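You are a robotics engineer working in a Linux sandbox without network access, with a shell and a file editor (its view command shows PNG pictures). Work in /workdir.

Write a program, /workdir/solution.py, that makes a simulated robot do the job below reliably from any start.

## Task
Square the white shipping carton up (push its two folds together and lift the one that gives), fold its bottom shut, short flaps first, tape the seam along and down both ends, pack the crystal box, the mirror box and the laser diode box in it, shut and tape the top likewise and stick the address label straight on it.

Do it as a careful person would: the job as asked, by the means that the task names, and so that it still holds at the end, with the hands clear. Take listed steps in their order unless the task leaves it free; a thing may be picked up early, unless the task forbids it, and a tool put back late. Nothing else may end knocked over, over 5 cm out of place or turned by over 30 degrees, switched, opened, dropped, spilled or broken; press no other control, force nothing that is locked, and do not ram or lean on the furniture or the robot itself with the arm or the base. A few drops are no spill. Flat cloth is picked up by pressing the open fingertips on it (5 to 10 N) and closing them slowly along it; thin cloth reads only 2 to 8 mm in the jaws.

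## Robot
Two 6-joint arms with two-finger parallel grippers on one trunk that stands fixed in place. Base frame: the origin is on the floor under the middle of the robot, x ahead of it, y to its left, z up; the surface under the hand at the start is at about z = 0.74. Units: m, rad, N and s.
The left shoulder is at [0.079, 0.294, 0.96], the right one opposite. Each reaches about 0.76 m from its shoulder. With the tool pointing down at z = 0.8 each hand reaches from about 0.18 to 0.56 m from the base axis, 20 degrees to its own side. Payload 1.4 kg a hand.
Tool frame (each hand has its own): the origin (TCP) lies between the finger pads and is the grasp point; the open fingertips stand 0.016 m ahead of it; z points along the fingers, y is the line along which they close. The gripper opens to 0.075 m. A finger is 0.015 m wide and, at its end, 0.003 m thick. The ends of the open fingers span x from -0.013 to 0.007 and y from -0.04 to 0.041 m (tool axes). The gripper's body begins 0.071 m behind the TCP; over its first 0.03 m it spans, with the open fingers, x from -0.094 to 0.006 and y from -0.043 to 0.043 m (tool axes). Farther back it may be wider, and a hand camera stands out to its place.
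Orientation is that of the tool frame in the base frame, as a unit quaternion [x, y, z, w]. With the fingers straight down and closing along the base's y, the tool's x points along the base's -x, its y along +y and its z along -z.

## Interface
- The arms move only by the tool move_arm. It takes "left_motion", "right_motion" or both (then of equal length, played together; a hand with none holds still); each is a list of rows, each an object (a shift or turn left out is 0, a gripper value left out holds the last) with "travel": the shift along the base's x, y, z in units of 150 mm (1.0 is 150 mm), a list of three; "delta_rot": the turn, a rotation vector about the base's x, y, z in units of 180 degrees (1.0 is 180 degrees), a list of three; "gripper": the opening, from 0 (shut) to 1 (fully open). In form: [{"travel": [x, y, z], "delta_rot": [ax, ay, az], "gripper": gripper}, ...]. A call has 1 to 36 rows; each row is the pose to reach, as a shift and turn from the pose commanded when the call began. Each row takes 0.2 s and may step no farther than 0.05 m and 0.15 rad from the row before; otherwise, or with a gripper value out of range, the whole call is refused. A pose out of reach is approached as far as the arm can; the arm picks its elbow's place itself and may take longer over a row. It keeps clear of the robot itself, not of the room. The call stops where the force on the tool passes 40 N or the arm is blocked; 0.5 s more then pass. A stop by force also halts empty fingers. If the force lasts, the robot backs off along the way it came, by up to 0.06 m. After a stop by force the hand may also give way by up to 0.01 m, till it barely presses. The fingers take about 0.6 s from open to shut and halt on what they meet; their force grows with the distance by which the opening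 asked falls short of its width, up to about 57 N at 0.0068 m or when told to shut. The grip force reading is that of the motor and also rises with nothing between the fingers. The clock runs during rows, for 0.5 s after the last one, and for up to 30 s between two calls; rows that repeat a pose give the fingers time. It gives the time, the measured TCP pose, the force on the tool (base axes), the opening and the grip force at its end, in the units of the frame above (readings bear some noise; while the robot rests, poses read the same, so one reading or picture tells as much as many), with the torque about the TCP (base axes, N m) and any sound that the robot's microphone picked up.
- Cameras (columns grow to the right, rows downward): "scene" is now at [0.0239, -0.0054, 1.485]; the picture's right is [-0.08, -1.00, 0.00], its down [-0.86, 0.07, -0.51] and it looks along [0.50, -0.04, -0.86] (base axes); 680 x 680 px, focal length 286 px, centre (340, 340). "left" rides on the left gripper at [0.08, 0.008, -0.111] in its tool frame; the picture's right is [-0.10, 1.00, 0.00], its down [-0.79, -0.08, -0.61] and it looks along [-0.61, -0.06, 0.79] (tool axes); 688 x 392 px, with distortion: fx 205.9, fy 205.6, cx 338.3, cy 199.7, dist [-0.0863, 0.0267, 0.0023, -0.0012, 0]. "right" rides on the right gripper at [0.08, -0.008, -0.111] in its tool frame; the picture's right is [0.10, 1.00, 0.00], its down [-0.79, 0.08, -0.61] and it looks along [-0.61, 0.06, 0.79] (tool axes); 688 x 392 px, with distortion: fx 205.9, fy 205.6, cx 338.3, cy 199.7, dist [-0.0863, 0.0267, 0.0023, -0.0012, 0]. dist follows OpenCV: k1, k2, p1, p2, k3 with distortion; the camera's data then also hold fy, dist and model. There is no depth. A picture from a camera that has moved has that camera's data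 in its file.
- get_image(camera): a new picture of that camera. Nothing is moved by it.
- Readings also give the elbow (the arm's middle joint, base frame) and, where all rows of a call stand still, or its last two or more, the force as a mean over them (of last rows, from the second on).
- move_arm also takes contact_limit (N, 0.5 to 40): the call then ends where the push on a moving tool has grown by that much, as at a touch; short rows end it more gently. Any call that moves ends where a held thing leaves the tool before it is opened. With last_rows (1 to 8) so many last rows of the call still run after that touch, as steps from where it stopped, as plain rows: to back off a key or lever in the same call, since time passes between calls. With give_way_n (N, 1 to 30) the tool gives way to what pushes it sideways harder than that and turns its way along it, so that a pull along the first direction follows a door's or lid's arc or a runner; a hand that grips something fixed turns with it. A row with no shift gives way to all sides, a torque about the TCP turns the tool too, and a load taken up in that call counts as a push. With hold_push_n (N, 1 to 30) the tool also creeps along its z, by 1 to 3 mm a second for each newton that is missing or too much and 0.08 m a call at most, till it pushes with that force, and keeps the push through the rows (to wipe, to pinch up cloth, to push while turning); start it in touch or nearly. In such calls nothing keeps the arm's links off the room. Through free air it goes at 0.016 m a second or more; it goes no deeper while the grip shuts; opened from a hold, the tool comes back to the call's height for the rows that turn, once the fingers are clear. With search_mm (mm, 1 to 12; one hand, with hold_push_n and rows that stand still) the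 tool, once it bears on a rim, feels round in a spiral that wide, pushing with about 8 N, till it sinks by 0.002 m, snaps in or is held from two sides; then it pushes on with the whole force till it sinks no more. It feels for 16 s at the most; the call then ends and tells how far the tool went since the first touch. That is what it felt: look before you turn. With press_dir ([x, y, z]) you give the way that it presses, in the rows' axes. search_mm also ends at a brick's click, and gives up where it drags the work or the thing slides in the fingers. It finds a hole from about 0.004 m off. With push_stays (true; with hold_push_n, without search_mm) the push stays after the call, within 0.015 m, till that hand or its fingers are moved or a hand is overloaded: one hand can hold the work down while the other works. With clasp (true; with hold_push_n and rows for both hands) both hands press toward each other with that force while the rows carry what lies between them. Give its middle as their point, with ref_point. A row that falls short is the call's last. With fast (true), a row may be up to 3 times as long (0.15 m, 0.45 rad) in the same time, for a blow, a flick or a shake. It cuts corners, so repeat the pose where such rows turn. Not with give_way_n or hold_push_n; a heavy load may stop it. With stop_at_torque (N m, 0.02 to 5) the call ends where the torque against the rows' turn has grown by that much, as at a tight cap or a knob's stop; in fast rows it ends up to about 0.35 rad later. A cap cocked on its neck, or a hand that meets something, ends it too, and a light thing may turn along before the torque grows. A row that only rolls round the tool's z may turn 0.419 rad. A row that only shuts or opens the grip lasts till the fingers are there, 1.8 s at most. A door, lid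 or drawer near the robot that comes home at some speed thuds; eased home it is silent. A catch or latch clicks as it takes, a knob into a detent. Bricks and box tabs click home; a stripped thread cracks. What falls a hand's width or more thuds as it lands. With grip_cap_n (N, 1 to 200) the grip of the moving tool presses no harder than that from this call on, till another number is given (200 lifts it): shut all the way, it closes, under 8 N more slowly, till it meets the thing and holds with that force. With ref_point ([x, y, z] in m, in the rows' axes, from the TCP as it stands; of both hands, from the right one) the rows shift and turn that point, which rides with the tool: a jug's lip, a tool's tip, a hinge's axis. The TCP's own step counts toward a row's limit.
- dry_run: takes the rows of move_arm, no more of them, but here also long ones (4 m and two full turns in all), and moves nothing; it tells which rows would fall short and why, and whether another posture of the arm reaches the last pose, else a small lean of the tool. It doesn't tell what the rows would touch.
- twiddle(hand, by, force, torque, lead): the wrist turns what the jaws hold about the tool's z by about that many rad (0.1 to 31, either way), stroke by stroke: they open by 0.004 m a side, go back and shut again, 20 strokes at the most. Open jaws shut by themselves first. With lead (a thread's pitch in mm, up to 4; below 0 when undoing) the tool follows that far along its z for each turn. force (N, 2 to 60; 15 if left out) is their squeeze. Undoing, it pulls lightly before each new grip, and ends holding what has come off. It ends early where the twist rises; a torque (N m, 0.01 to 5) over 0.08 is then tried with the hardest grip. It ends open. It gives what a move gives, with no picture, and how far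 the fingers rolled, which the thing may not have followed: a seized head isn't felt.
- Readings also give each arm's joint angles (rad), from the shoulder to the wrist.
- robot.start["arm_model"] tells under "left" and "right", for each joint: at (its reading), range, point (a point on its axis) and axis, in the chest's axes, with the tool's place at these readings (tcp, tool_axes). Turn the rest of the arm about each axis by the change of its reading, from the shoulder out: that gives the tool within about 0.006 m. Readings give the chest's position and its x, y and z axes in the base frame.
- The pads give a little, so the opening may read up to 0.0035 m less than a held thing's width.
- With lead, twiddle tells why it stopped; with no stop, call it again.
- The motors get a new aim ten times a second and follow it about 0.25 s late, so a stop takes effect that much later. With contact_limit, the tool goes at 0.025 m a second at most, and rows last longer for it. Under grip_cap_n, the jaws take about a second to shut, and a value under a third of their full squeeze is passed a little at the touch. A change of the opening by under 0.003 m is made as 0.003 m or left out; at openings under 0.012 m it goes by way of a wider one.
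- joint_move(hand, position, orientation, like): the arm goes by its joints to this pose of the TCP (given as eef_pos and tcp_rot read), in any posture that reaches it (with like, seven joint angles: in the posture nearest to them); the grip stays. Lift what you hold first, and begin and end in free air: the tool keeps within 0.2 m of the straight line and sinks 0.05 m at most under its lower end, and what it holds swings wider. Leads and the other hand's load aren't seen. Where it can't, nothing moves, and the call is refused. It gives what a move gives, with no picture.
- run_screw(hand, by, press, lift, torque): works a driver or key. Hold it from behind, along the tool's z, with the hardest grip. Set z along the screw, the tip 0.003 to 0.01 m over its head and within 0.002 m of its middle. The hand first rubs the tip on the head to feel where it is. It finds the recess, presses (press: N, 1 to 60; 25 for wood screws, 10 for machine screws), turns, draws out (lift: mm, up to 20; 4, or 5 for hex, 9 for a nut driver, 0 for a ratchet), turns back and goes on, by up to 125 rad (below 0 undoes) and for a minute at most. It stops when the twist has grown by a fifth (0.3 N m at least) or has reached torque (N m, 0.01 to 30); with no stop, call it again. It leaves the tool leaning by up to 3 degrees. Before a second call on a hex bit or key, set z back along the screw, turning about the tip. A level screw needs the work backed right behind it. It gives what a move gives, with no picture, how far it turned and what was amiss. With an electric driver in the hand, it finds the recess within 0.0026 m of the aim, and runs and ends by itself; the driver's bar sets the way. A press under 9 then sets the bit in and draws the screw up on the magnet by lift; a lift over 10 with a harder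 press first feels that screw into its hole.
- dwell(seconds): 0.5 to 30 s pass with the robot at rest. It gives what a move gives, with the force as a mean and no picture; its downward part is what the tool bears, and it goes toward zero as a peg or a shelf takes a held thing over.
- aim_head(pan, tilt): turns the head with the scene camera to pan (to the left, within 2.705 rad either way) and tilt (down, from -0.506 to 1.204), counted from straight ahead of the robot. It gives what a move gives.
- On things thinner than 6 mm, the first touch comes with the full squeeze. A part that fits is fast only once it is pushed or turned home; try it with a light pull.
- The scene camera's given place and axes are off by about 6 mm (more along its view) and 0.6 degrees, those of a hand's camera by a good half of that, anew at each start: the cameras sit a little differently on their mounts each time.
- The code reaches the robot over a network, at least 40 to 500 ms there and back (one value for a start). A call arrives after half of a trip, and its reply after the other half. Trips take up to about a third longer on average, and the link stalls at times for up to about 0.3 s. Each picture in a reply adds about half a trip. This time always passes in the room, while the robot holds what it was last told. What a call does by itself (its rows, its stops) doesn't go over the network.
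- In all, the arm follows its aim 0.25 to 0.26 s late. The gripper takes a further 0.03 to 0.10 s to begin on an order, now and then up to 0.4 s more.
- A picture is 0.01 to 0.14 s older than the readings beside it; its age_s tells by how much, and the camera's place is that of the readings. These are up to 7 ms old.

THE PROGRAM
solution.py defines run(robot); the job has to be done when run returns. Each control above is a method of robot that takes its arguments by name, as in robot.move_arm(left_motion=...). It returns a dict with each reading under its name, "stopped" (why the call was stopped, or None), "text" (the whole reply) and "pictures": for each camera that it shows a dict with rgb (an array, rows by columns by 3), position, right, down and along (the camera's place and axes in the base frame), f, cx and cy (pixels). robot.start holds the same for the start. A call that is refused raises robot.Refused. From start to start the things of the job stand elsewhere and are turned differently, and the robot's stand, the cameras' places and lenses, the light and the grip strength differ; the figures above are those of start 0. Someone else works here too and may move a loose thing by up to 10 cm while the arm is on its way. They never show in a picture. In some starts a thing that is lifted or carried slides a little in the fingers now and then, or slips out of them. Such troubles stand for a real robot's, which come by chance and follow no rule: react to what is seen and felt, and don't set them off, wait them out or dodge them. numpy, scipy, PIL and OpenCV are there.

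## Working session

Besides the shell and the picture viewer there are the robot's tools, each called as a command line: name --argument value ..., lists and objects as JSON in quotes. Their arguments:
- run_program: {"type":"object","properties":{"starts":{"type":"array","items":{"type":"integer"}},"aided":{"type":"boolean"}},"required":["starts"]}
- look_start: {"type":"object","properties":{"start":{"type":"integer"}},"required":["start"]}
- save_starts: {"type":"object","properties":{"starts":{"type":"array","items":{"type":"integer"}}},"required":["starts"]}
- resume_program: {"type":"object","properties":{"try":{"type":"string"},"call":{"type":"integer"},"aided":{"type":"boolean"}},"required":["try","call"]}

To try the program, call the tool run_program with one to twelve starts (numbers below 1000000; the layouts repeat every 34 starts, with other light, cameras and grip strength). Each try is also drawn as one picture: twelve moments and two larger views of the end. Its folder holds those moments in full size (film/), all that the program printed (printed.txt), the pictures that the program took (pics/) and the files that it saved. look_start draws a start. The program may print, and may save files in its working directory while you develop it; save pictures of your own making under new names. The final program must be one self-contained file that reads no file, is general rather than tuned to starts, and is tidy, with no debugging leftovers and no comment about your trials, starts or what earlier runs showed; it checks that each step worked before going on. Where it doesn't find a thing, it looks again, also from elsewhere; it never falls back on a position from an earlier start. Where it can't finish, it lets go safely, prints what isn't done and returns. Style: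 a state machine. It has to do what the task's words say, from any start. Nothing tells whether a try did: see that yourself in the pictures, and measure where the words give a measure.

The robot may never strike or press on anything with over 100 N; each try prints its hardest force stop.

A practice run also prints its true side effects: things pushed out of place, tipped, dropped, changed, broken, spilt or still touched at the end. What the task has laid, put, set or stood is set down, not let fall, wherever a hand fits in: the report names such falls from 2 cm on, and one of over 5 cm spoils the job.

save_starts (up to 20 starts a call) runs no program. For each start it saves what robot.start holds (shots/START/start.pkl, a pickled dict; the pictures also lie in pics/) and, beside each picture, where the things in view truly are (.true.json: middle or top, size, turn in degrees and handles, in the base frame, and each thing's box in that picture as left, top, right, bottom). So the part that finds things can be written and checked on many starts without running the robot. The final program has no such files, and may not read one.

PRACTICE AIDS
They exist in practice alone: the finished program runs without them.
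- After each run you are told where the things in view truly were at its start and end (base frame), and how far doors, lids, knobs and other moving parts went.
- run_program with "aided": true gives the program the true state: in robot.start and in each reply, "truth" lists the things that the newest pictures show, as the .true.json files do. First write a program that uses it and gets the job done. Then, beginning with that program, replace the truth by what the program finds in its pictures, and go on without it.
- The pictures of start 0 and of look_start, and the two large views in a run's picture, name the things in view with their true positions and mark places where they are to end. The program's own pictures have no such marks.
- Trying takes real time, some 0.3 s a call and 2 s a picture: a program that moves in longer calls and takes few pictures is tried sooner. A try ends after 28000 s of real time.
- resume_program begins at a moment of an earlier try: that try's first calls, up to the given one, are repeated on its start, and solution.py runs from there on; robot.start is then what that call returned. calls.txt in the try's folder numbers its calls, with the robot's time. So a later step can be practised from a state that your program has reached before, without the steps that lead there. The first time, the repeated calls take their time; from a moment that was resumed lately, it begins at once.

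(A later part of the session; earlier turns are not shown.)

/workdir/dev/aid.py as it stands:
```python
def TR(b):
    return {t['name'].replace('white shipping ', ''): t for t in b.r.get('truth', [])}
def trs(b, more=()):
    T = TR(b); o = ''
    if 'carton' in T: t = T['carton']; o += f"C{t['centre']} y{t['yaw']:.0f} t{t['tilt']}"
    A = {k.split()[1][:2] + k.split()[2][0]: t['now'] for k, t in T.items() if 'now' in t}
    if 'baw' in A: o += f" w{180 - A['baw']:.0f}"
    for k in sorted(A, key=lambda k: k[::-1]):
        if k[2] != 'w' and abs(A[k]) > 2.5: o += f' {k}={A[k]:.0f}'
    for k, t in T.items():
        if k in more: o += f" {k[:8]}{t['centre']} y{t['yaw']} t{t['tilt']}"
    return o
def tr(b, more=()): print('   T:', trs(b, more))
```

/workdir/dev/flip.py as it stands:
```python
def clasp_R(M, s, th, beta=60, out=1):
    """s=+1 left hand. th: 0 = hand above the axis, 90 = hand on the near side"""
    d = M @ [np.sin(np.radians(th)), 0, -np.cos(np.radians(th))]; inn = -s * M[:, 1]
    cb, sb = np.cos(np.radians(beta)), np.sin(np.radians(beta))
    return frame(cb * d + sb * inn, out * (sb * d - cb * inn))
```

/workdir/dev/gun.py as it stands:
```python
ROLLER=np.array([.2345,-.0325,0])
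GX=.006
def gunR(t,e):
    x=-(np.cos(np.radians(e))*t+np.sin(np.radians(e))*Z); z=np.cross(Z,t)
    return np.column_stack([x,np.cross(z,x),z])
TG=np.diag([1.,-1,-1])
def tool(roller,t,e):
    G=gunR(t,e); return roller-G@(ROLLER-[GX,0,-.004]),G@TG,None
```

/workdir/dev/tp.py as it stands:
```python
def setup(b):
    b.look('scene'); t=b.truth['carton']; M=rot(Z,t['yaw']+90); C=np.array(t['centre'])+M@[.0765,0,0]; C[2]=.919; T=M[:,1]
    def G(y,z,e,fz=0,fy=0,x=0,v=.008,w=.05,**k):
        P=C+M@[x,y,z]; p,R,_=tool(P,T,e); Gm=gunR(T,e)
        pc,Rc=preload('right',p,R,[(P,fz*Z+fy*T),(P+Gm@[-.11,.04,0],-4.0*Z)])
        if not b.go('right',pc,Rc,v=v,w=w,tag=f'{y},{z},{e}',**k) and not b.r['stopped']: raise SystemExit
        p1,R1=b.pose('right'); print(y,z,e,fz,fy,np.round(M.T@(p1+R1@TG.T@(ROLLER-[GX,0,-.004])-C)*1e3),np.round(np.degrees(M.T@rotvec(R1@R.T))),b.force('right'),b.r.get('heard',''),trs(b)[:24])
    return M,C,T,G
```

```bash
cd /workdir; cat src/50_hands.py src/60_job.py; cat dev/build.py dev/harness.py dev/pv.py
```

```text
# ---------------------------------------------------------------- handling

HOME = {'left': (np.array([.24, .31, 1.]), ori(0, 5)), 'right': (np.array([.22, -.48, 1.]), ori(-45, 5))}
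LOOKOUTS = {hand: [(np.array([x, s * y - .1, z]), ori(s * yaw, pitch, s * roll)) for x, y, z, yaw, pitch, roll in (
    (.33, .3, .89, -45, 10, 0), (.35, .19, .9, -88, 45, 0), (.4, .12, .89, -40, 35, 60), (.33, .06, .92, 0, 5, 0),
    (.4, .12, .89, -40, 35, -70))] for hand, s in SIDE.items()}
SEARCH_POSES = {hand: [(np.array([x, s * y, .98]), ori(s * yaw, 0)) for x, y, yaw in poses] for hand, s, poses in (
    ('left', 1, ((.3, .25, 0), (.3, .15, -45))), ('right', -1, ((.3, .4, 0), (.2, .5, 70))))}


def raised(way, height, grip=None):
    return way[0] + height * Z, way[1], grip


def backed(way, distance, grip=None):
    return way[0] - distance * way[1][:, 2], way[1], grip


def leaning(hand, point, lean):
    """The turn that tips a hanging tool away from the hand's shoulder."""
    return rot(np.cross(point - shoulder(hand), Z), lean)


def moved(way, old, new):
    """The waypoint that stands to the new frame as this one does to the old."""
    return (new(old.local(way[0])), new.R @ old.R.T @ way[1], *way[2:])


class Handling:
    """What the states of the job have in common: looking for things, taking them up and setting them down."""

    def __init__(self, robot):
        self.robot, self.arms = robot, Arms(robot)
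        self.eyes = Eyes(robot, self.arms)

    def home(self, *hands):
        hands = hands or HANDS
        self.arms.move(.045, .14, by_joints=True, hold=1, **{h: [HOME[h]] for h in hands})
        self.arms.resync(*hands)

    def search(self, what, find, hand):
        """Looks for a thing with the scene camera, and then with the hand out of its way and with the hand's own."""
        found = find(self.eyes.look())
        for way in SEARCH_POSES[hand]:
            if found is None:
                self.arms.move(by_joints=True, hold=1, **{hand: [way]})
                found = find(self.eyes.look()) or find(self.eyes.look(hand))
                self.home(hand)
        if found is None:
            raise Failed(f'the {what} is not to be seen')
        return found

    def choose(self, hand, paths, solids):
        """The first of the paths that is easy to reach and clear of the solids, or else the nearest to that."""
        return max(paths, key=lambda path: min(self.arms.margin(hand, path) / .1, clearance(path, solids) / .008, 1.))

    def take(self, hand, what, parts, frame, grasp, width, squeeze, hover=.085):
        """Grips a thing from above, after a last look at it from there. Gives its frame and the grasp."""
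        arms = self.arms
        arms.move(by_joints=True, **{hand: [raised(grasp, hover + .05, OPEN)]})
        arms.move(hold=1, **{hand: [raised(grasp, hover)]})
        seen = refine(self.eyes.look(hand), parts, frame)
        if seen is None:
            raise Failed(f'the {what} is no longer where it was')
        grasp = moved(grasp, frame, seen)
        arms.move(.014, hold=1, **{hand: [raised(grasp, .04, min(width + .03, OPEN)), grasp]})
        arms.fingers(hand, 0., squeeze)
        self.check_hold(hand, what, width)
        return seen, grasp

    def check_hold(self, hand, what, width):
        if abs(self.arms.gap(hand) - width + .002) > .007:
            raise Failed(f'the {what} is not in the fingers')

    def let_go(self, hand, width, rise=.1):
        arms = self.arms
        arms.fingers(hand, min(width + .022, OPEN), 200)
        arms.shift(.025, **{hand: [.04 * Z, rise * Z]})


# ---------------------------------------------------------------- the job

BOX_SQUEEZE = 13.
HANDLE_WIDTH, HANDLE_GRASP = .022, np.array([.006, 0, .025])


class Job(Handling):
    """The states of the job. Each looks, acts, checks its work and names the state that comes next."""

    def __init__(self, robot):
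        super().__init__(robot)
        self.spot = Frame(.4, -.075, 0)
        self.carton = self.gun = self.gun_home = self.label = None
        self.boxes, self.end, self.strips = {}, 'bottom', 0

    # ------------------------------------------------------------ getting ready

    def survey(self):
        self.robot.aim_head(pan=-.2, tilt=1.1)
        self.home()
        self.eyes.true_scene()
        flat = self.search('flat carton', find_flat, 'right')
        self.gun = self.gun_home = self.search('tape gun', find_gun, 'right')
        self.label = self.search('address label', find_label, 'left')
        self.boxes = {name: self.find_box(name) for name in BOXES}
        things = [(FLAT[0], flat), (GUN[1], self.gun), (FEEDER[0], self.label)]
        things += [(box_parts(name)[0], box) for name, box in self.boxes.items()]
        for hand in HANDS:
            self.eyes.true_hand(hand, LOOKOUTS[hand], [Part(f(part.corners), part.inside, part.outside) for part, f in things])
            self.home(hand)
        if self.search('flat carton', find_flat, 'right').off(flat) > .004:
            raise Failed('the carton was moved while the hands were trued on it')
        return self.make_room

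    def find_box(self, name):
        return self.search(name, lambda view: find_box(view, name, self.gun), 'left')

    def take_box(self, name, pitch):
        """Grips a box across its width, with the left hand tipped along it by about pitch."""
        length, width, height = BOXES[name][1]
        box = self.boxes[name] = self.find_box(name)
        grasps = [(box(0, 0, height - .013), leaning('left', box.p, lean) @ ori(box.yaw + angle, pitch))
                  for lean in (0, 6, 12, 18, 24) for angle in range(0, 360, 90 if length == width else 180)]
        solids = [(self.label, FEEDER_SHAPE)] + [(f, box_parts(n)[0].corners) for n, f in self.boxes.items() if n != name]
        grasp = self.choose('left', [[g, raised(g, .06)] for g in grasps], solids)[0]
        return self.take('left', name, box_parts(name), box, grasp, width, BOX_SQUEEZE)

    def make_room(self):
        """Sets aside, one by one, the boxes that stand where the carton will be worked on."""
        name = next((n for n, box in self.boxes.items() if self.spot.local(box.p)[1] < .19), None)
        if name is None:
            return self.turn_gun
        free = free_table(self.eyes.look(), [self.boxes[name](box_parts(name)[0].corners)])
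        places = self.spot(np.array([[x, y, 0] for x in np.arange(-.2, .13, .01) for y in np.arange(.215, .45, .01)]))
        reach = np.linalg.norm((places - shoulder('left'))[:, :2], axis=1)
        score = np.minimum(free(places), .075) - .05 * abs(reach - .33) - np.maximum(abs(reach - .33) - .1, 0)
        place, width = places[score.argmax()], BOXES[name][1][1]
        if free(place)[0] < .04:
            raise Failed(f'there is no free place for the {name}')
        box, grasp = self.take_box(name, 8)
        target = Frame(*place[:2], box.yaw + heading(place - shoulder('left')) - heading(grasp[1][:, 1]) + 90)
        down, lift = moved(grasp, box, target), .055 if clearance(
            [(box.p + t * (place - box.p) + .07 * Z, grasp[1]) for t in np.linspace(0, 1, 6)], [(self.label, FEEDER_SHAPE)]) > .03 else .095
        self.arms.move(.025, left=[raised(grasp, lift)])
        self.arms.move(.025, by_joints=True, left=[raised(down, lift)])
        self.arms.move(.012, hold=1, left=[raised(down, -.002)])
        self.let_go('left', width)
        self.home('left')
        self.boxes[name] = self.find_box(name)
        return self.make_room

    def take_gun(self, backward):
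        """Grips the gun's handle with the hand camera toward its tail, or toward its head for taping."""
        gun = self.gun = self.search('tape gun', find_gun, 'right')
        grasps = [(gun(HANDLE_GRASP), ori(gun.yaw + 180 * backward, pitch)) for pitch in ((0,) if backward else (15, 8, 0, 24))]
        grasp = self.arms.easiest('right', [[g, raised(g, .08)] for g in grasps])[0]
        self.gun, grasp = self.take('right', 'tape gun', GUN, gun, grasp, HANDLE_WIDTH, 200)
        return grasp

    def lay_gun(self, grasp, target):
        """Carries the gun, just gripped where it lay, to a place on the table."""
        arms, down = self.arms, moved(grasp, self.gun, target)
        weight = lambda way, frame: {'right': sag('right', *way[:2], [(frame(.12, .01, .03), 4 * Z)])}
        arms.move(.015, lead=weight(grasp, self.gun), right=[raised(grasp, .045)])
        arms.move(.02, .09, by_joints=True, lead=weight(down, target), right=[raised(down, .045)])
        self.check_hold('right', 'tape gun', HANDLE_WIDTH)
        arms.move(.008, hold=1, right=[down])
        self.let_go('right', HANDLE_WIDTH)
        self.home('right')
        self.gun = self.search('tape gun', find_gun, 'right')

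    def turn_gun(self):
        """Lays the gun clear of the carton, turned so that the hand can take it the way it is held for taping."""
        free = free_table(self.eyes.look(), [self.gun(GUN_SHAPE), self.search('flat carton', find_flat, 'right')(FLAT[0].corners)])
        places = [Frame(*self.spot(x, y)[:2], self.spot.yaw + angle) for angle in (-110, -120, -100, -130)
                  for y in (-.39, -.38, -.4, -.37, -.36, -.35) for x in (0, .02, -.02, .04, .06, -.04)]
        target = max(places, key=lambda f: min(free(f(.13, .029))[0] / .065, free(f.p)[0] / .03, 1.))
        self.lay_gun(self.take_gun(False), target)
        if self.gun.off(target) > .04 or abs(wrap(self.gun.yaw - target.yaw)) > 15:
            raise Failed('the tape gun does not lie where it was put')
        return self.slide_flat

    def slide_flat(self):
        """Slides the flat carton under two fingertips to the spot, square to it."""
        arms, flat = self.arms, self.search('flat carton', find_flat, 'right')
        target = Frame(*self.spot(.015, -FLAT_SHIFT + .005)[:2], self.spot.yaw)
        angle = wrap(target.yaw - flat.yaw)
        if flat.off(target) < .018 and abs(angle) < 6:
            return self.square_up
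        angle = 0 if abs(angle) > 35 and flat.off(target) > .04 else np.clip(angle, -55, 55)
        paths = {}
        for hand, s in SIDE.items():
            tips = [flat.p + t * (target.p - flat.p) + rot(Z, self.spot.yaw + (t - .5) * angle) @ [0, s * .095, .006]
                    for t in np.linspace(0, 1, 5)]
            paths[hand] = arms.easiest(hand, [[at(tip, ori(-35 * s, pitch), 0.) for tip in tips] for pitch in (15, 25, 35, 45)])
        arms.move(by_joints=True, **{h: [raised(path[0], .12, 0.)] for h, path in paths.items()})
        arms.move(.025, **{h: [raised(path[0], .015)] for h, path in paths.items()})
        press = {h: arms.lead_for(h, path[2], -5 * Z) for h, path in paths.items()}
        arms.move(.008, lead=press, **{h: path[:1] for h, path in paths.items()})
        arms.move(.008, lead=press, hold=1, **paths)
        arms.shift(.02, left=[.02 * Z, .12 * Z], right=[.02 * Z, .12 * Z])
        self.home()
        return self.slide_flat

    # ------------------------------------------------------------ setting the carton up

    def square_up(self):
        """Pushes the folds together, lifts the right one, and bends the tube past square, since it springs back."""
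        arms = self.arms
        flat = self.search('flat carton', find_flat, 'right')
        tube = Frame(*flat(0, FLAT_SHIFT)[:2], flat.yaw)

        def stop(y, z, tilt):
            return at(tube(0, LONG + y, z), tube.R @ rot(X, -tilt) @ ori(), 0.)

        def arc(angle, inward, lower):
            return at(tube(0, -LONG - .15 * cos(angle) + inward, .15 * sin(angle) - lower), ori(tube.yaw - 90), OPEN, [.007, 0, .016])

        arms.move(by_joints=True, left=[stop(.025, .1, 35)], right=[arc(0, -.02, -.14)])
        arms.move(.018, hold=1, left=[stop(.022, -.003, 35)], right=[arc(0, -.018, .003)])
        arms.move(.005, left=[stop(-.003, -.003, 35)], right=[arc(0, .012, .003)])
        arms.move(.007, hold=2, right=[arc(a, .015, .002 + a * .0002) for a in (5, 10, 20, 35, 50, 70, 90)])
        arms.move(.012, left=[stop(.001, .005, 58)], right=[arc(90, .005, .03)])
        arms.move(.012, hold=5, right=[arc(a, .005, .03) for a in range(100, 141, 10)])
        arms.move(.015, right=[arc(a, .005, .03) for a in range(130, 59, -10)])
        arms.move(left=[stop(.04, .03, 50), stop(.08, .16, 35)], right=[arc(60, -.04, -.03)])
        self.home()
        return self.stand_up

    def stand_up(self):
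        return None

    # ------------------------------------------------------------ the machine

    def recover(self):
        """Lets go and withdraws, so that a state can begin anew."""
        for hand in HANDS:
            self.arms.slacken(hand)
            self.arms.fingers(hand, min(self.arms.gap(hand) + .02, OPEN), 200)
            self.arms.shift(**{hand: [.08 * Z]})
            self.home(hand)

    def run(self):
        state, entries, failures = self.survey, {}, {}
        while state:
            key = state.__name__, self.end
            entries[key] = entries.get(key, 0) + 1
            try:
                if entries[key] > 8:
                    return print(f'Not done: {key[0]} does not get there.')
                state = state()
            except (Failed, self.robot.Refused) as trouble:
                print(f'{key[0]}: {trouble}')
                failures[key] = failures.get(key, 0) + 1
                self.recover()
                if failures[key] > 2:
                    return print(f'Not done: {key[0]} and all that follows it.')
        print('Done.')


def run(robot):
    Job(robot).run()
"""build.py [final] [stop=state,end,strips] [keep] [resume=RUN:state[:nth]]"""
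import sys,glob,re,pickle,base64,py_compile
src=''.join(open(f).read() for f in sorted(glob.glob('/workdir/src/*.py'))); A=dict((a.split('=')+[''])[:2] for a in sys.argv[1:])
if 'final' not in A:
    states=sorted(set(re.findall(r'(?:return|else|state =) self\.(\w+)(?![\w(\[.])',src))&set(re.findall(r'def (\w+)\(self\):',src))|{'survey'}); res=None
    stop=(A['stop'].split(',')+['bottom',0][len(A['stop'].split(','))-1:]) if 'stop' in A else None
    if stop: stop[2]=int(stop[2])
    if 'resume' in A:
        r=A['resume'].split(':'); d=glob.glob(f'/workdir/runs/{r[0]}')[0]; M=[m for m in pickle.load(open(d+'/memo.pkl','rb')) if m['state']==r[1]]; m=M[int(r[2]) if len(r)>2 else 0]
        res=base64.b64encode(pickle.dumps(m)).decode(); print('resume',r[0],'call',m['call'])
    src+=f'\nSTATES={states}\nSTOP={stop}\nKEEP={"keep" in A}\nRESUME={res!r}\n'+open('/workdir/dev/harness.py').read()
open('/workdir/solution.py','w').write(src); py_compile.compile('/workdir/solution.py',doraise=True)


# ======== development harness (not in the final program)
import pickle as _pk, base64 as _b64, traceback as _tb, sys as _sys
_LOG = open('log.txt', 'w'); _MEM = []; _T = {}; _J = [None]; _N = [0]
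def log(*a): print(*a, file=_LOG, flush=True)
def _trs():
    T = {k.replace('white shipping ', ''): v for k, v in _T.items()}; o = ''
    if 'carton' in T: t = T['carton']; o += f"C{t['centre']} y{t['yaw']:.0f} t{t['tilt']}"
    A = {k.split()[1][:2] + k.split()[2][0]: t['now'] for k, t in T.items() if 'now' in t}
    if 'baw' in A: o += f" w{180 - A['baw']:.0f}"
    for k in sorted(A, key=lambda k: k[::-1]):
        if k[2] != 'w' and abs(A[k]) > 2.5: o += f' {k}={A[k]:.0f}'
    return o
def _ff(f): return 'None' if f is None else f'({f.p[0]:.3f},{f.p[1]:.3f},{f.yaw:.1f})'
class _Rob:
    def __init__(s, r): s.r = r; s.start = r.start; s.Refused = r.Refused; s.t = r.start['time_s']
    def __getattr__(s, k):
        f = getattr(s.r, k)
        def g(**kw):
            o = f(**kw); _N[0] += 1; s.t = o.get('time_s', s.t)
            if o.get('truth'): _T.update({t['name']: t for t in o['truth']})
            if k == 'get_image' and KEEP: _PICS.append(dict(t=s.t, cam=kw['camera'], pic=o['pictures'][kw['camera']], truth=dict(_T), who=_who(), read={k: v for k, v in _J[0].arms.last.items() if k.startswith(('left_', 'right_'))}))
            return o
        return g
_PICS = []
def _who():
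    f = _sys._getframe(2); L = []
    while f:
        if isinstance(f.f_locals.get('self'), Handling) and f.f_code.co_name not in ('run', 'w'): L.append(f'{f.f_code.co_name}:{f.f_lineno}')
        f = f.f_back
    return '<'.join(L[:2])
_mv = Arms.move
def _move(s, *a, **k):
    try: _mv(s, *a, **k)
    finally:
        o = f'  {_N[0]} [{s.robot.t:.0f}] {_who()}'
        for h in HANDS:
            if h in k:
                p, R = s.pose(h); g = s.goal[h]
                o += f" {h[0]} e{np.round((p - g[0]) * 1e3).astype(int).tolist()} a{np.degrees(np.linalg.norm(rotvec(R @ g[1].T))):.0f} F{np.round(s.push(h)).astype(int).tolist()} g{s.gap(h) * 1e3:.0f} m{np.degrees(s.margin(h, [g])):.0f}"
        log(o.replace(', ', ','), s.heard, s.last['stopped'] or '', '|', _trs())
Arms.move = _move
def _spy(name):
    f = globals()[name]
    def w(*a, **k):
        o = f(*a, **k); log('  ?', name, *[x for x in a if isinstance(x, (str, int, float))], _ff(o) if o is None or isinstance(o, Frame) else o); return o
    globals()[name] = w
for _n in [n for n in list(globals()) if n.startswith('find_') or n == 'refine']: _spy(_n)
def _wrap_state(name):
    f = getattr(Job, name)
    def w(self):
        if STOP and name == STOP[0] and self.end == STOP[1] and self.strips >= STOP[2] and len(_MEM) > 0: return None
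        _MEM.append(dict(call=_N[0], state=name, job={k: (('F', *v.pose) if isinstance(v, Frame) else {n: ('F', *b.pose) for n, b in v.items()} if k == 'boxes' else v) for k, v in vars(self).items() if k not in ('robot', 'arms', 'eyes')},
                         arms={k: v for k, v in vars(self.arms).items() if k not in ('robot', 'last')}, eyes={k: v for k, v in vars(self.eyes).items() if k not in ('robot', 'arms')}))
        _MEM[-1] = _pk.loads(_pk.dumps(_MEM[-1])); _pk.dump(_MEM, open('memo.pkl', 'wb'))
        log(f'== {name} {self.end} call {_N[0]} t {self.robot.t:.0f} |', _trs())
        try: return f(self)
        except Exception as e: log('!!', name, repr(e)); raise
    w.__name__ = name; setattr(Job, name, w)
for _n in STATES: _wrap_state(_n)
def run(robot):
    j = _J[0] = Job(_Rob(robot))
    if RESUME:
        m = _pk.loads(_b64.b64decode(RESUME)); _N[0] = m['call']; un = lambda v: Frame(*v[1:]) if isinstance(v, tuple) and v[:1] == ('F',) else {n: un(b) for n, b in v.items()} if isinstance(v, dict) else v
        vars(j).update({k: un(v) for k, v in m['job'].items()}); vars(j.arms).update(m['arms']); vars(j.eyes).update(m['eyes']); j.survey = getattr(j, m['state'])
    try: j.run()
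    except Exception: log(_tb.format_exc()); print(_tb.format_exc()[-600:])
    log('END', _trs(), {h: np.round(np.r_[np.degrees(e[:6]), e[6:] * 1e3], 1).tolist() for h, e in j.arms.error.items()})
    if KEEP: _pk.dump(_PICS, open('pics.pkl', 'wb'))
import glob,pickle,time,sys
for f in sorted(glob.glob('/workdir/src/[0-6]*.py')): exec(open(f).read())
from PIL import Image, ImageDraw
np.set_printoptions(suppress=True,linewidth=200)
class Run:
    def __init__(s,name):
        s.d=glob.glob('/workdir/runs/'+name)[0]; s.P=pickle.load(open(s.d+'/pics.pkl','rb')); s.M=pickle.load(open(s.d+'/memo.pkl','rb')); s.m=s.M[-1]
    def view(s,p):
        e=s.m['eyes']; cam=p['cam']; c=camera_pose(p['pic'],e['mount'][cam])
        if cam in HANDS:
            rd=(np.array(p['read'][cam+'_eef_pos']),Rotation.from_quat(p['read'][cam+'_tcp_rot']).as_matrix()); c=carry(*c,rd,s.pose(p,cam))
        return View(p['pic'],*c).sort_colours(e['white'],e['wood'])
    def pose(s,p,cam):
        er=s.m['arms']['error'][cam]; a,b=tool_pose(cam,joints(cam,np.array(p['read'][cam+'_eef_pos']),Rotation.from_quat(p['read'][cam+'_tcp_rot']).as_matrix())+er[:6]); return a+er[6:],b
    def pics(s,who='',cam=''): return [p for p in s.P if who in p['who'] and cam in p['cam']]
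def draw(v,L=(),crop=None,scale=1,text='',reach=3):
    im=Image.fromarray(v.rgb.astype('uint8')); hand=im.width==688
    crop=crop or ((0,0,688,392) if hand else (200,190,520,430)); im=im.crop(crop); im=im.resize((int(im.width*scale),int(im.height*scale)),Image.BICUBIC); d=ImageDraw.Draw(im)
    for part,F in L:
        if isinstance(part,np.ndarray): uv=v.px(F(part)); ok=[2]*len(uv)
        else:
            pts,n=v.outline(part,F)
            if not len(pts): continue
            uv=v.px(F(pts)); ok=v.edges(part,uv,n,reach)[1]
        for q,o in zip((uv+.5-crop[:2])*scale,ok): d.rectangle((q[0]-.5,q[1]-.5,q[0]+.5,q[1]+.5),fill=[(255,0,255),(0,255,255),(0,255,0)][int(o)])
    if hand: im=im.rotate(180)
    ImageDraw.Draw(im).text((3,3),text,fill=(255,0,255)); return im
def sheet(ims,cols=2):
    w,h=max(i.width for i in ims),max(i.height for i in ims); W=Image.new('RGB',(w*cols,h*((len(ims)+cols-1)//cols)))
    for j,i in enumerate(ims): W.paste(i,((j%cols)*w,(j//cols)*h))
    W.save('/workdir/pics/a.png')
def tf(p,n): t=p['truth'][n]; return Frame(*t['handles'][0][:2],t['yaw']) if 'gun' in n else Frame(*t['centre'][:2],t['yaw']+90)
```

```bash
cd /workdir/dev; wc -l e*.py gun.py tp.py flip.py core.py aid.py; for f in e6 e8 e12 e13 e14; do echo "#### $f"; cat $f.py; done
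```

```text
   10 e1.py
   16 e10.py
   23 e11.py
   18 e12.py
   15 e13.py
   22 e14.py
   11 e15.py
   15 e16.py
   12 e17.py
    4 e18.py
   10 e19.py
   15 e2.py
   12 e20.py
   13 e21.py
   23 e3.py
   20 e4.py
   15 e5.py
   28 e6.py
   18 e7.py
   31 e8.py
   15 e9.py
    8 gun.py
    8 tp.py
    5 flip.py
  141 core.py
   13 aid.py
  521 total
#### e6
def run(robot):
    b=Bot(robot)
    b.move(left=[(b.cmd['left'][0]+[0,.03,.03],),(b.cmd['left'][0]+[0,.05,.1],),([.3,.3,.98],ori(0,10))],right=[(b.cmd['right'][0]+[0,0,.03],),(b.cmd['right'][0]+[0,0,.15],),([.3,-.3,1.0],ori(0,30,0))])
    b.look('scene'); tr(b); t=b.truth['carton']; C=np.array(t['centre']); C[2]=.74; yaw=t['yaw']+90; M=rot(Z,yaw)
    hinge=C+M@[-.05,0,.154]; y=C[1]
    R=ori(yaw,60,-90)
    b.move(right=[(hinge+M@[-.11,0,.03],R,.06),(hinge+M@[-.06,0,.0],)],v=.02)
    b.go('right',hinge-R[:,2]*.052,R,0.,v=.008,hold=3); tr(b)
    b.move(right=[([.33,y,.97],ori(0,40,-90)),([.37,y,1.025],ori(0,15,-90))],v=.015,w=.06); tr(b)
    b.go('right',[.44,y,1.0],ori(0,14,-90),v=.01,w=.06); tr(b)
    b.go('right',[.465,y,.965],ori(0,12,-90),v=.006,w=.06); tr(b)
    b.go('right',None,None,.04,hold=3); tr(b)
    b.move(right=[([.465,y,1.03],ori(0,22,-90)),([.40,-.3,1.05],ori(0,30,0),0)],v=.02); tr(b); b.look('scene')
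    t=b.truth['carton']; M=rot(Z,t['yaw']+90); C=np.array(t['centre'])+M@[.075,0,0]; C[2]=.916; print(C)
    def fl(a,r=.055,off=.0):
        o={}
        for h,s in SIDE.items():
            R=M@ori(-90*s,25); a_=np.radians(a)
            tip=C+M@[0,s*(.108-r*np.sin(a_)+off*np.cos(a_)),r*np.cos(a_)+off*np.sin(a_)]
            o[h]=(tip-R[:,2]*.016,R,0)
        return o
    def play(L,**k): b.move(**{h:[x[h] for x in L] for h in HANDS},**k); tr(b)
    play([fl(0,.1,.05),fl(0,.055,.04)]); b.look('scene')
    play([fl(a) for a in (0,15,30,45)],v=.008); b.look('scene')
    play([fl(a) for a in (60,75,90)],v=.008)
    play([fl(a) for a in (75,60,45,30)],v=.008)
    play([fl(a) for a in (45,60,75,90,105,120,135,150)],v=.008); b.look('scene')
    play([fl(a) for a in (120,90,60)],v=.008); b.look('scene')
#### e8
def run(robot):
    b=Bot(robot); b.verbose=False
    def loc():
        b.look('scene')
        t=b.truth['carton']; M=rot(Z,t['yaw']+90); C=np.array(t['centre'])+M@[.076,0,0]; C[2]=.916; print(C); return C,M
    def st(tag):
        print(tag,*[f"{h[0]} lag{np.round(b.lag[h][0]*1e3).astype(int).tolist()} F{b.force(h).tolist()}" for h in b.lag]); tr(b)
    C,M=loc()
    def fl(h,a,r=.058,off=.0):
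        s=SIDE[h]; a_=np.radians(a)
        return at(C+M@[0,s*(.111-r*np.sin(a_)+off*np.cos(a_)),r*np.cos(a_)+off*np.sin(a_)],M@ori(-90*s,30),[0,0,.016],0)
    def back(h,d):
        s=SIDE[h]; return at(C+M@[0,s*(.113+d),-.015],M@ori(-90*s,45),[-.01,0,.016],.06)
    for h,o in (('right','left'),('left','right')):
        s=SIDE[o]
        b.move(**{h:[fl(h,0,off=.04)],o:[at(C+M@[0,s*.15,.06],M@ori(-90*s,35),[0,0,.016],None),back(o,.025)]},tag='near')
        b.track(**{h:[fl(h,0,off=.02)]+[fl(h,a) for a in (0,15,30,45,60,75,90)],o:[back(o,.01),back(o,0)]},tag='fold')
        b.move(**{h:[(b.pose(h)[0]+.06*Z,)],o:[back(o,.03)]},v=.02,tag='up')
        b.move(**{o:[fl(o,0,off=.04)]})
        C,M=loc()
    def strad(h,x,z,th,g,fing=-1):
        s=SIDE[h]; R=M@rot([0,1,0],-th)@ori(-90*s,25)
        return at(C+M@[.077+x,s*.07,z+.003],R,[.004,fing*s*(g/2+.002),.016],g)
    both=lambda L:{h:[strad(h,*a) for a in L] for h in HANDS}
    b.move(**{h:[(strad(h,-.055,.09,10,.075)[0]+M@[0,SIDE[h]*.06,-.01],strad(h,-.055,.09,10,.075)[1],0.),strad(h,-.055,.085,10,.075)] for h in HANDS}); b.look('scene')
    D=-.018
    b.track(**both([(-.055,z,10,.075) for z in (.04,.01,D,D)]),tag='down')
    b.track(**both([(-.055,D,th,.075) for th in (28,45)]),keep=True,tag='pitch')
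    b.track(**both([(-.055,D,45,g) for g in (.066,.057,.048,.044)]),keep=True,tag='close'); b.look('scene')
    b.track(**both([(-.035,.028,45,.044,1),(-.042,.02,32,.05,1),(-.047,.008,20,.055,1),(-.048,-.004,10,.055,1),(-.048,-.008,10,.055,1)]),keep=True,tag='flat'); b.look('scene')
    b.move(**both([(-.035,.05,10,.07,1),(-.035,.09,15,.07,1)]),v=.015); tr(b); b.look('scene')
#### e12
def run(robot):
    b=Bot(robot); b.verbose=False
    def loc():
        b.look('scene')
        t=b.truth['carton']; M=rot(Z,t['yaw']+90); C=np.array(t['centre'])+M@[.0765,0,0]; C[2]=.915; return C,M
    C,M=loc()
    def K(x,y,z,tilt=47,d=6):
        return at(C+M@[x,y,z],M@ori(90+d,tilt,180),[-.0535,0,-.0275],0)
    def A(x,y,z,th=0,g=0,f=0,tilt=35):
        return at(C+M@[x,y,z],M@rot([0,1,0],-th)@ori(-90,tilt),[.003,f*g/2,.016],g)
    print([np.round(np.degrees(joints('right',*K(-.03,y,z)[:2]))) for y,z in ((-.05,.1),(0,0))])
    b.move(left=[A(0,.11,.09)],right=[([.36,-.18,1.04],ori(75,45,0),0),([.36,-.16,1.04],ori(80,47,90),0),K(-.03,-.05,.11)]); b.look('scene')
    b.track(left=[A(0,.07,z) for z in (.04,.01,-.01,-.01)],right=[K(-.03,-.03,z) for z in (.08,.06,.04,.02)],tag='down')
    b.track(right=[K(-.03,-.02,.005),K(-.03,0,.003),K(-.03,0,-.003)],keep=True,tag='keel'); b.look('scene')
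    b.move(left=[A(0,.1,.06),A(0,.12,.11),A(.11,.06,.11),A(.11,.05,.06)])
    def F(be,r=.06):
        return A(.078-r*np.sin(np.radians(be)),.05,r*np.cos(np.radians(be))+.003)
    b.track(left=[A(.095,.05,.06)]+[F(be) for be in (0,15,30,45,60,75,90,95)],tag='far'); b.look('scene')
#### e13
def run(robot):
    b=Bot(robot); b.verbose=False
    def loc():
        b.look('scene')
        t=b.truth['carton']; M=rot(Z,t['yaw']+90); C=np.array(t['centre'])+M@[.0765,0,0]; C[2]=.915; return C,M
    C,M=loc()
    def A(h,x,y,z,th=0,g=0,f=0,tilt=45):
        return at(C+M@[x,y,z],M@rot([0,1,0],-th)@ori(-90*SIDE[h],tilt),[.003,f*g/2,.016],g)
    def F(h,be,r=.058,off=0):
        s=SIDE[h]; a=np.radians(be)
        return A(h,s*(.078-r*np.sin(a)+off*np.cos(a)),s*.025,r*np.cos(a)+.004+off*np.sin(a))
    b.move(left=[A('left',0,.15,.1,tilt=60),A('left',.07,.05,.11),F('left',25,off=.025)],right=[([.36,-.2,1.04],ori(80,47,90),0),([.33,-.17,1.05],ori(75,45,0),0),F('right',25,off=.03)])
    b.track(**{h:[F(h,25,off=.015)]+[F(h,be) for be in (30,45,60,72,84,92,94)] for h in HANDS},limit=.035,tag='press'); b.look('scene')
    b.track(left=[A('left',.02,.025,.0,8,.04,1),A('left',.02,.025,-.002,0,.04,1),A('left',.02,.025,-.004,-4,.04,1)],keep=True,limit=.045,tag='span')
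    p,R=b.pose('right'); b.move(right=[(p+[0,-.02,.04],),(p+[0,-.12,.08],)]); b.look('scene')
#### e14
def run(robot):
    b=Bot(robot); b.verbose=False
    def loc():
        b.look('scene')
        t=b.truth['carton']; M=rot(Z,t['yaw']+90); C=np.array(t['centre'])+M@[.0765,0,0]; C[2]=.915; return C,M
    def A(h,x,y,z,th=0,g=0,f=0,tilt=45):
        return at(C+M@[x,y,z],M@rot([0,1,0],-th)@ori(-90*SIDE[h],tilt),[.003,f*g/2,.016],g)
    b.r=robot.dwell(seconds=10); C,M=loc()
    b.move(left=[A('left',.03,.03,.06),A('left',0,.08,.08,0,.06)],right=[A('right',-.03,-.03,.06),([.35,-.25,1.0],ori(40,30))],v=.02,tag='up')
    b.move(right=[([.35,-.42,.93],ori(0,0),.075)]); tr(b)
    y=-3; H=np.array([.559,-.506,.769])-rot(Z,y)@[.0938,.0174,0]
    P=H+rot(Z,y)@[GX,0,-.004]
    b.go("right",P+[0,0,.08],ori(y,18),.05); b.go('right',P,v=.015); b.go('right',None,None,0,hold=3,grip_cap_n=200)
    Q=np.array([.42,-.42,P[2]])
    b.move(right=[(P+.06*Z,),(Q+.06*Z,ori(-110,18)),(Q+.003*Z,)],v=.02); b.go('right',None,None,.05,hold=3); b.look('right')
    b.go('right',Q+.08*Z); b.look('right'); b.look('scene')
    t=b.truth.get('red tape gun',{'handles':[Q-rot(Z,-110)@[GX,0,-.004]],'yaw':-110}); H=np.array(t['handles'][0]); y=t['yaw']; print(t)
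    P=H+rot(Z,y)@[GX,0,-.004]
    b.move(right=[(P+.08*Z,ori(-20,0)),(P+.08*Z,ori(y+180,0))]); b.go('right',P,v=.015); b.go('right',None,None,0,hold=3)
    C,M=loc(); T=M[:,1]
    b.move(right=[(P+.15*Z,),([.46,-.45,1.03],ori(40,40)),tool(C-.2*T-.05*Z,T,105)])
    b.track(left=[A('left',0,.075,z,0,g) for z,g in ((.06,.06),(.04,.06),(.025,.055),(.01,.045),(0,.04),(0,.04))],right=[tool(C-.16*T-.05*Z,T,105)],limit=.06,tag='press'); b.look('scene'); print(b.truth.get('red tape gun')); b.look('right')
```

```bash
cd /workdir/dev; for f in gun tp flip e19 e20 e21; do echo "#### $f"; cat $f.py; done
```

```text
#### gun
ROLLER=np.array([.2345,-.0325,0])
GX=.006
def gunR(t,e):
    x=-(np.cos(np.radians(e))*t+np.sin(np.radians(e))*Z); z=np.cross(Z,t)
    return np.column_stack([x,np.cross(z,x),z])
TG=np.diag([1.,-1,-1])
def tool(roller,t,e):
    G=gunR(t,e); return roller-G@(ROLLER-[GX,0,-.004]),G@TG,None
#### tp
def setup(b):
    b.look('scene'); t=b.truth['carton']; M=rot(Z,t['yaw']+90); C=np.array(t['centre'])+M@[.0765,0,0]; C[2]=.919; T=M[:,1]
    def G(y,z,e,fz=0,fy=0,x=0,v=.008,w=.05,**k):
        P=C+M@[x,y,z]; p,R,_=tool(P,T,e); Gm=gunR(T,e)
        pc,Rc=preload('right',p,R,[(P,fz*Z+fy*T),(P+Gm@[-.11,.04,0],-4.0*Z)])
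        if not b.go('right',pc,Rc,v=v,w=w,tag=f'{y},{z},{e}',**k) and not b.r['stopped']: raise SystemExit
        p1,R1=b.pose('right'); print(y,z,e,fz,fy,np.round(M.T@(p1+R1@TG.T@(ROLLER-[GX,0,-.004])-C)*1e3),np.round(np.degrees(M.T@rotvec(R1@R.T))),b.force('right'),b.r.get('heard',''),trs(b)[:24])
    return M,C,T,G
#### flip
def clasp_R(M, s, th, beta=60, out=1):
    """s=+1 left hand. th: 0 = hand above the axis, 90 = hand on the near side"""
    d = M @ [np.sin(np.radians(th)), 0, -np.cos(np.radians(th))]; inn = -s * M[:, 1]
    cb, sb = np.cos(np.radians(beta)), np.sin(np.radians(beta))
    return frame(cb * d + sb * inn, out * (sb * d - cb * inn))
#### e19
def run(robot):
    b=Bot(robot); b.verbose=False
    M,C,T,G=setup(b)
    def H(y,e,fz,fy,dz=0):
        Gm=gunR(T,e); rc=Gm@[-.1035,.06,0]; z=.0525-rc[2]+dz
        P=C+M@[0,y,z]; p,R,_=tool(P,T,e)
        pc,Rc=preload('right',p,R,[(P,fy*T),(P+rc,fz*Z),(P+Gm@[-.11,.04,0],-3.6*Z)])
        b.go('right',pc,Rc,v=.008,w=.05)
        p1,R1=b.pose('right'); print(y,round(z,3),e,fz,fy,np.round(M.T@(p1+R1@TG.T@(ROLLER-[GX,0,-.004])-C)*1e3),np.round(np.degrees(M.T@rotvec(R1@R.T))),b.force('right'),b.r.get('heard',''),trs(b)[:24])
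    H(.15,95,0,0,.02); H(.14,95,4,0); H(.138,95,9,0); H(.135,95,10,2); H(.135,95,10,4); H(.135,95,10,5); H(.135,85,10,4); H(.135,75,10,4); b.look('left'); H(.135,105,10,4); H(.135,105,0,0,.03); G(.17,.05,90);b.look('left'); G(.2,.1,90); b.look('left')
#### e20
def run(robot):
    b=Bot(robot); b.verbose=False
    b.move(left=[([.35,.0,1.0],),([.40,.2,.98],ori(-15,50))])
    b.look('left'); t=b.truth['address label']
    c=np.array(t['centre']); a=t['yaw']+90; d=rot(Z,a)[:,0]; R=ori(a,70,90)
    b.move(left=[(c-.1*d+.1*Z,ori(a,55,90),.04),(c-.08*d+.01*Z,R)]); b.look('left')
    b.track(left=[(c-.07*d+.007*Z,R,.04),(c-.05*d+.003*Z,R,.04)],again=1); b.look('left')
    b.go('left',None,None,0,hold=3,grip_cap_n=20); b.look('left'); print(b.gap('left'),b.r.get('heard'))
    p=b.cmd['left'][0]
    for k in (.02,.05):
        b.go('left',p-k*d+k*.6*Z,ori(a,66,90),v=.008); b.look('left'); print(b.truth['address label'],b.r.get('heard'),b.force('left'))
    b.go('left',p-.05*d+.2*Z); b.look('left'); b.look('scene');  print(b.truth['address label'])
#### e21
import pickle
def run(robot):
    b=Bot(robot); D=[]
    def shot(cam,tag):
        r=robot.get_image(camera=cam); D.append(dict(tag=tag,cam=cam,pic=r['pictures'][cam],truth=r.get('truth'),read={k:v for k,v in b.r.items() if k.startswith(('left_','right_','chest','head'))}))
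    print(robot.start['head pan, tilt'])
    robot.aim_head(pan=-.2,tilt=1.1)
    b.move(left=[([.24,.31,1.0],ori(0,5),0)],right=[([.22,-.48,1.0],ori(-45,5),0)],hold=1); shot('scene','home')
    b.move(left=[([.33,.15,.95],ori(-45,40)),([.38,.02,.86],ori(-70,50))],right=[([.33,-.35,.95],ori(45,40)),([.38,-.2,.86],ori(70,50))],hold=1); shot('scene','c1')
    b.move(left=[([.48,.02,.93],ori(-70,50))],right=[([.48,-.2,.93],ori(70,50))],hold=1); shot('scene','c2')
    b.move(left=[([.32,-.02,.93],ori(-90,45))],right=[([.32,-.2,.93],ori(90,45))],hold=1); shot('scene','c3')
    b.move(left=[([.38,.2,.93],ori(0,15),.075)],right=[([.38,-.42,.93],ori(0,15),.075)],hold=1); shot('left','h');shot('right','h')
    pickle.dump(D,open('shots.pkl','wb'))
```

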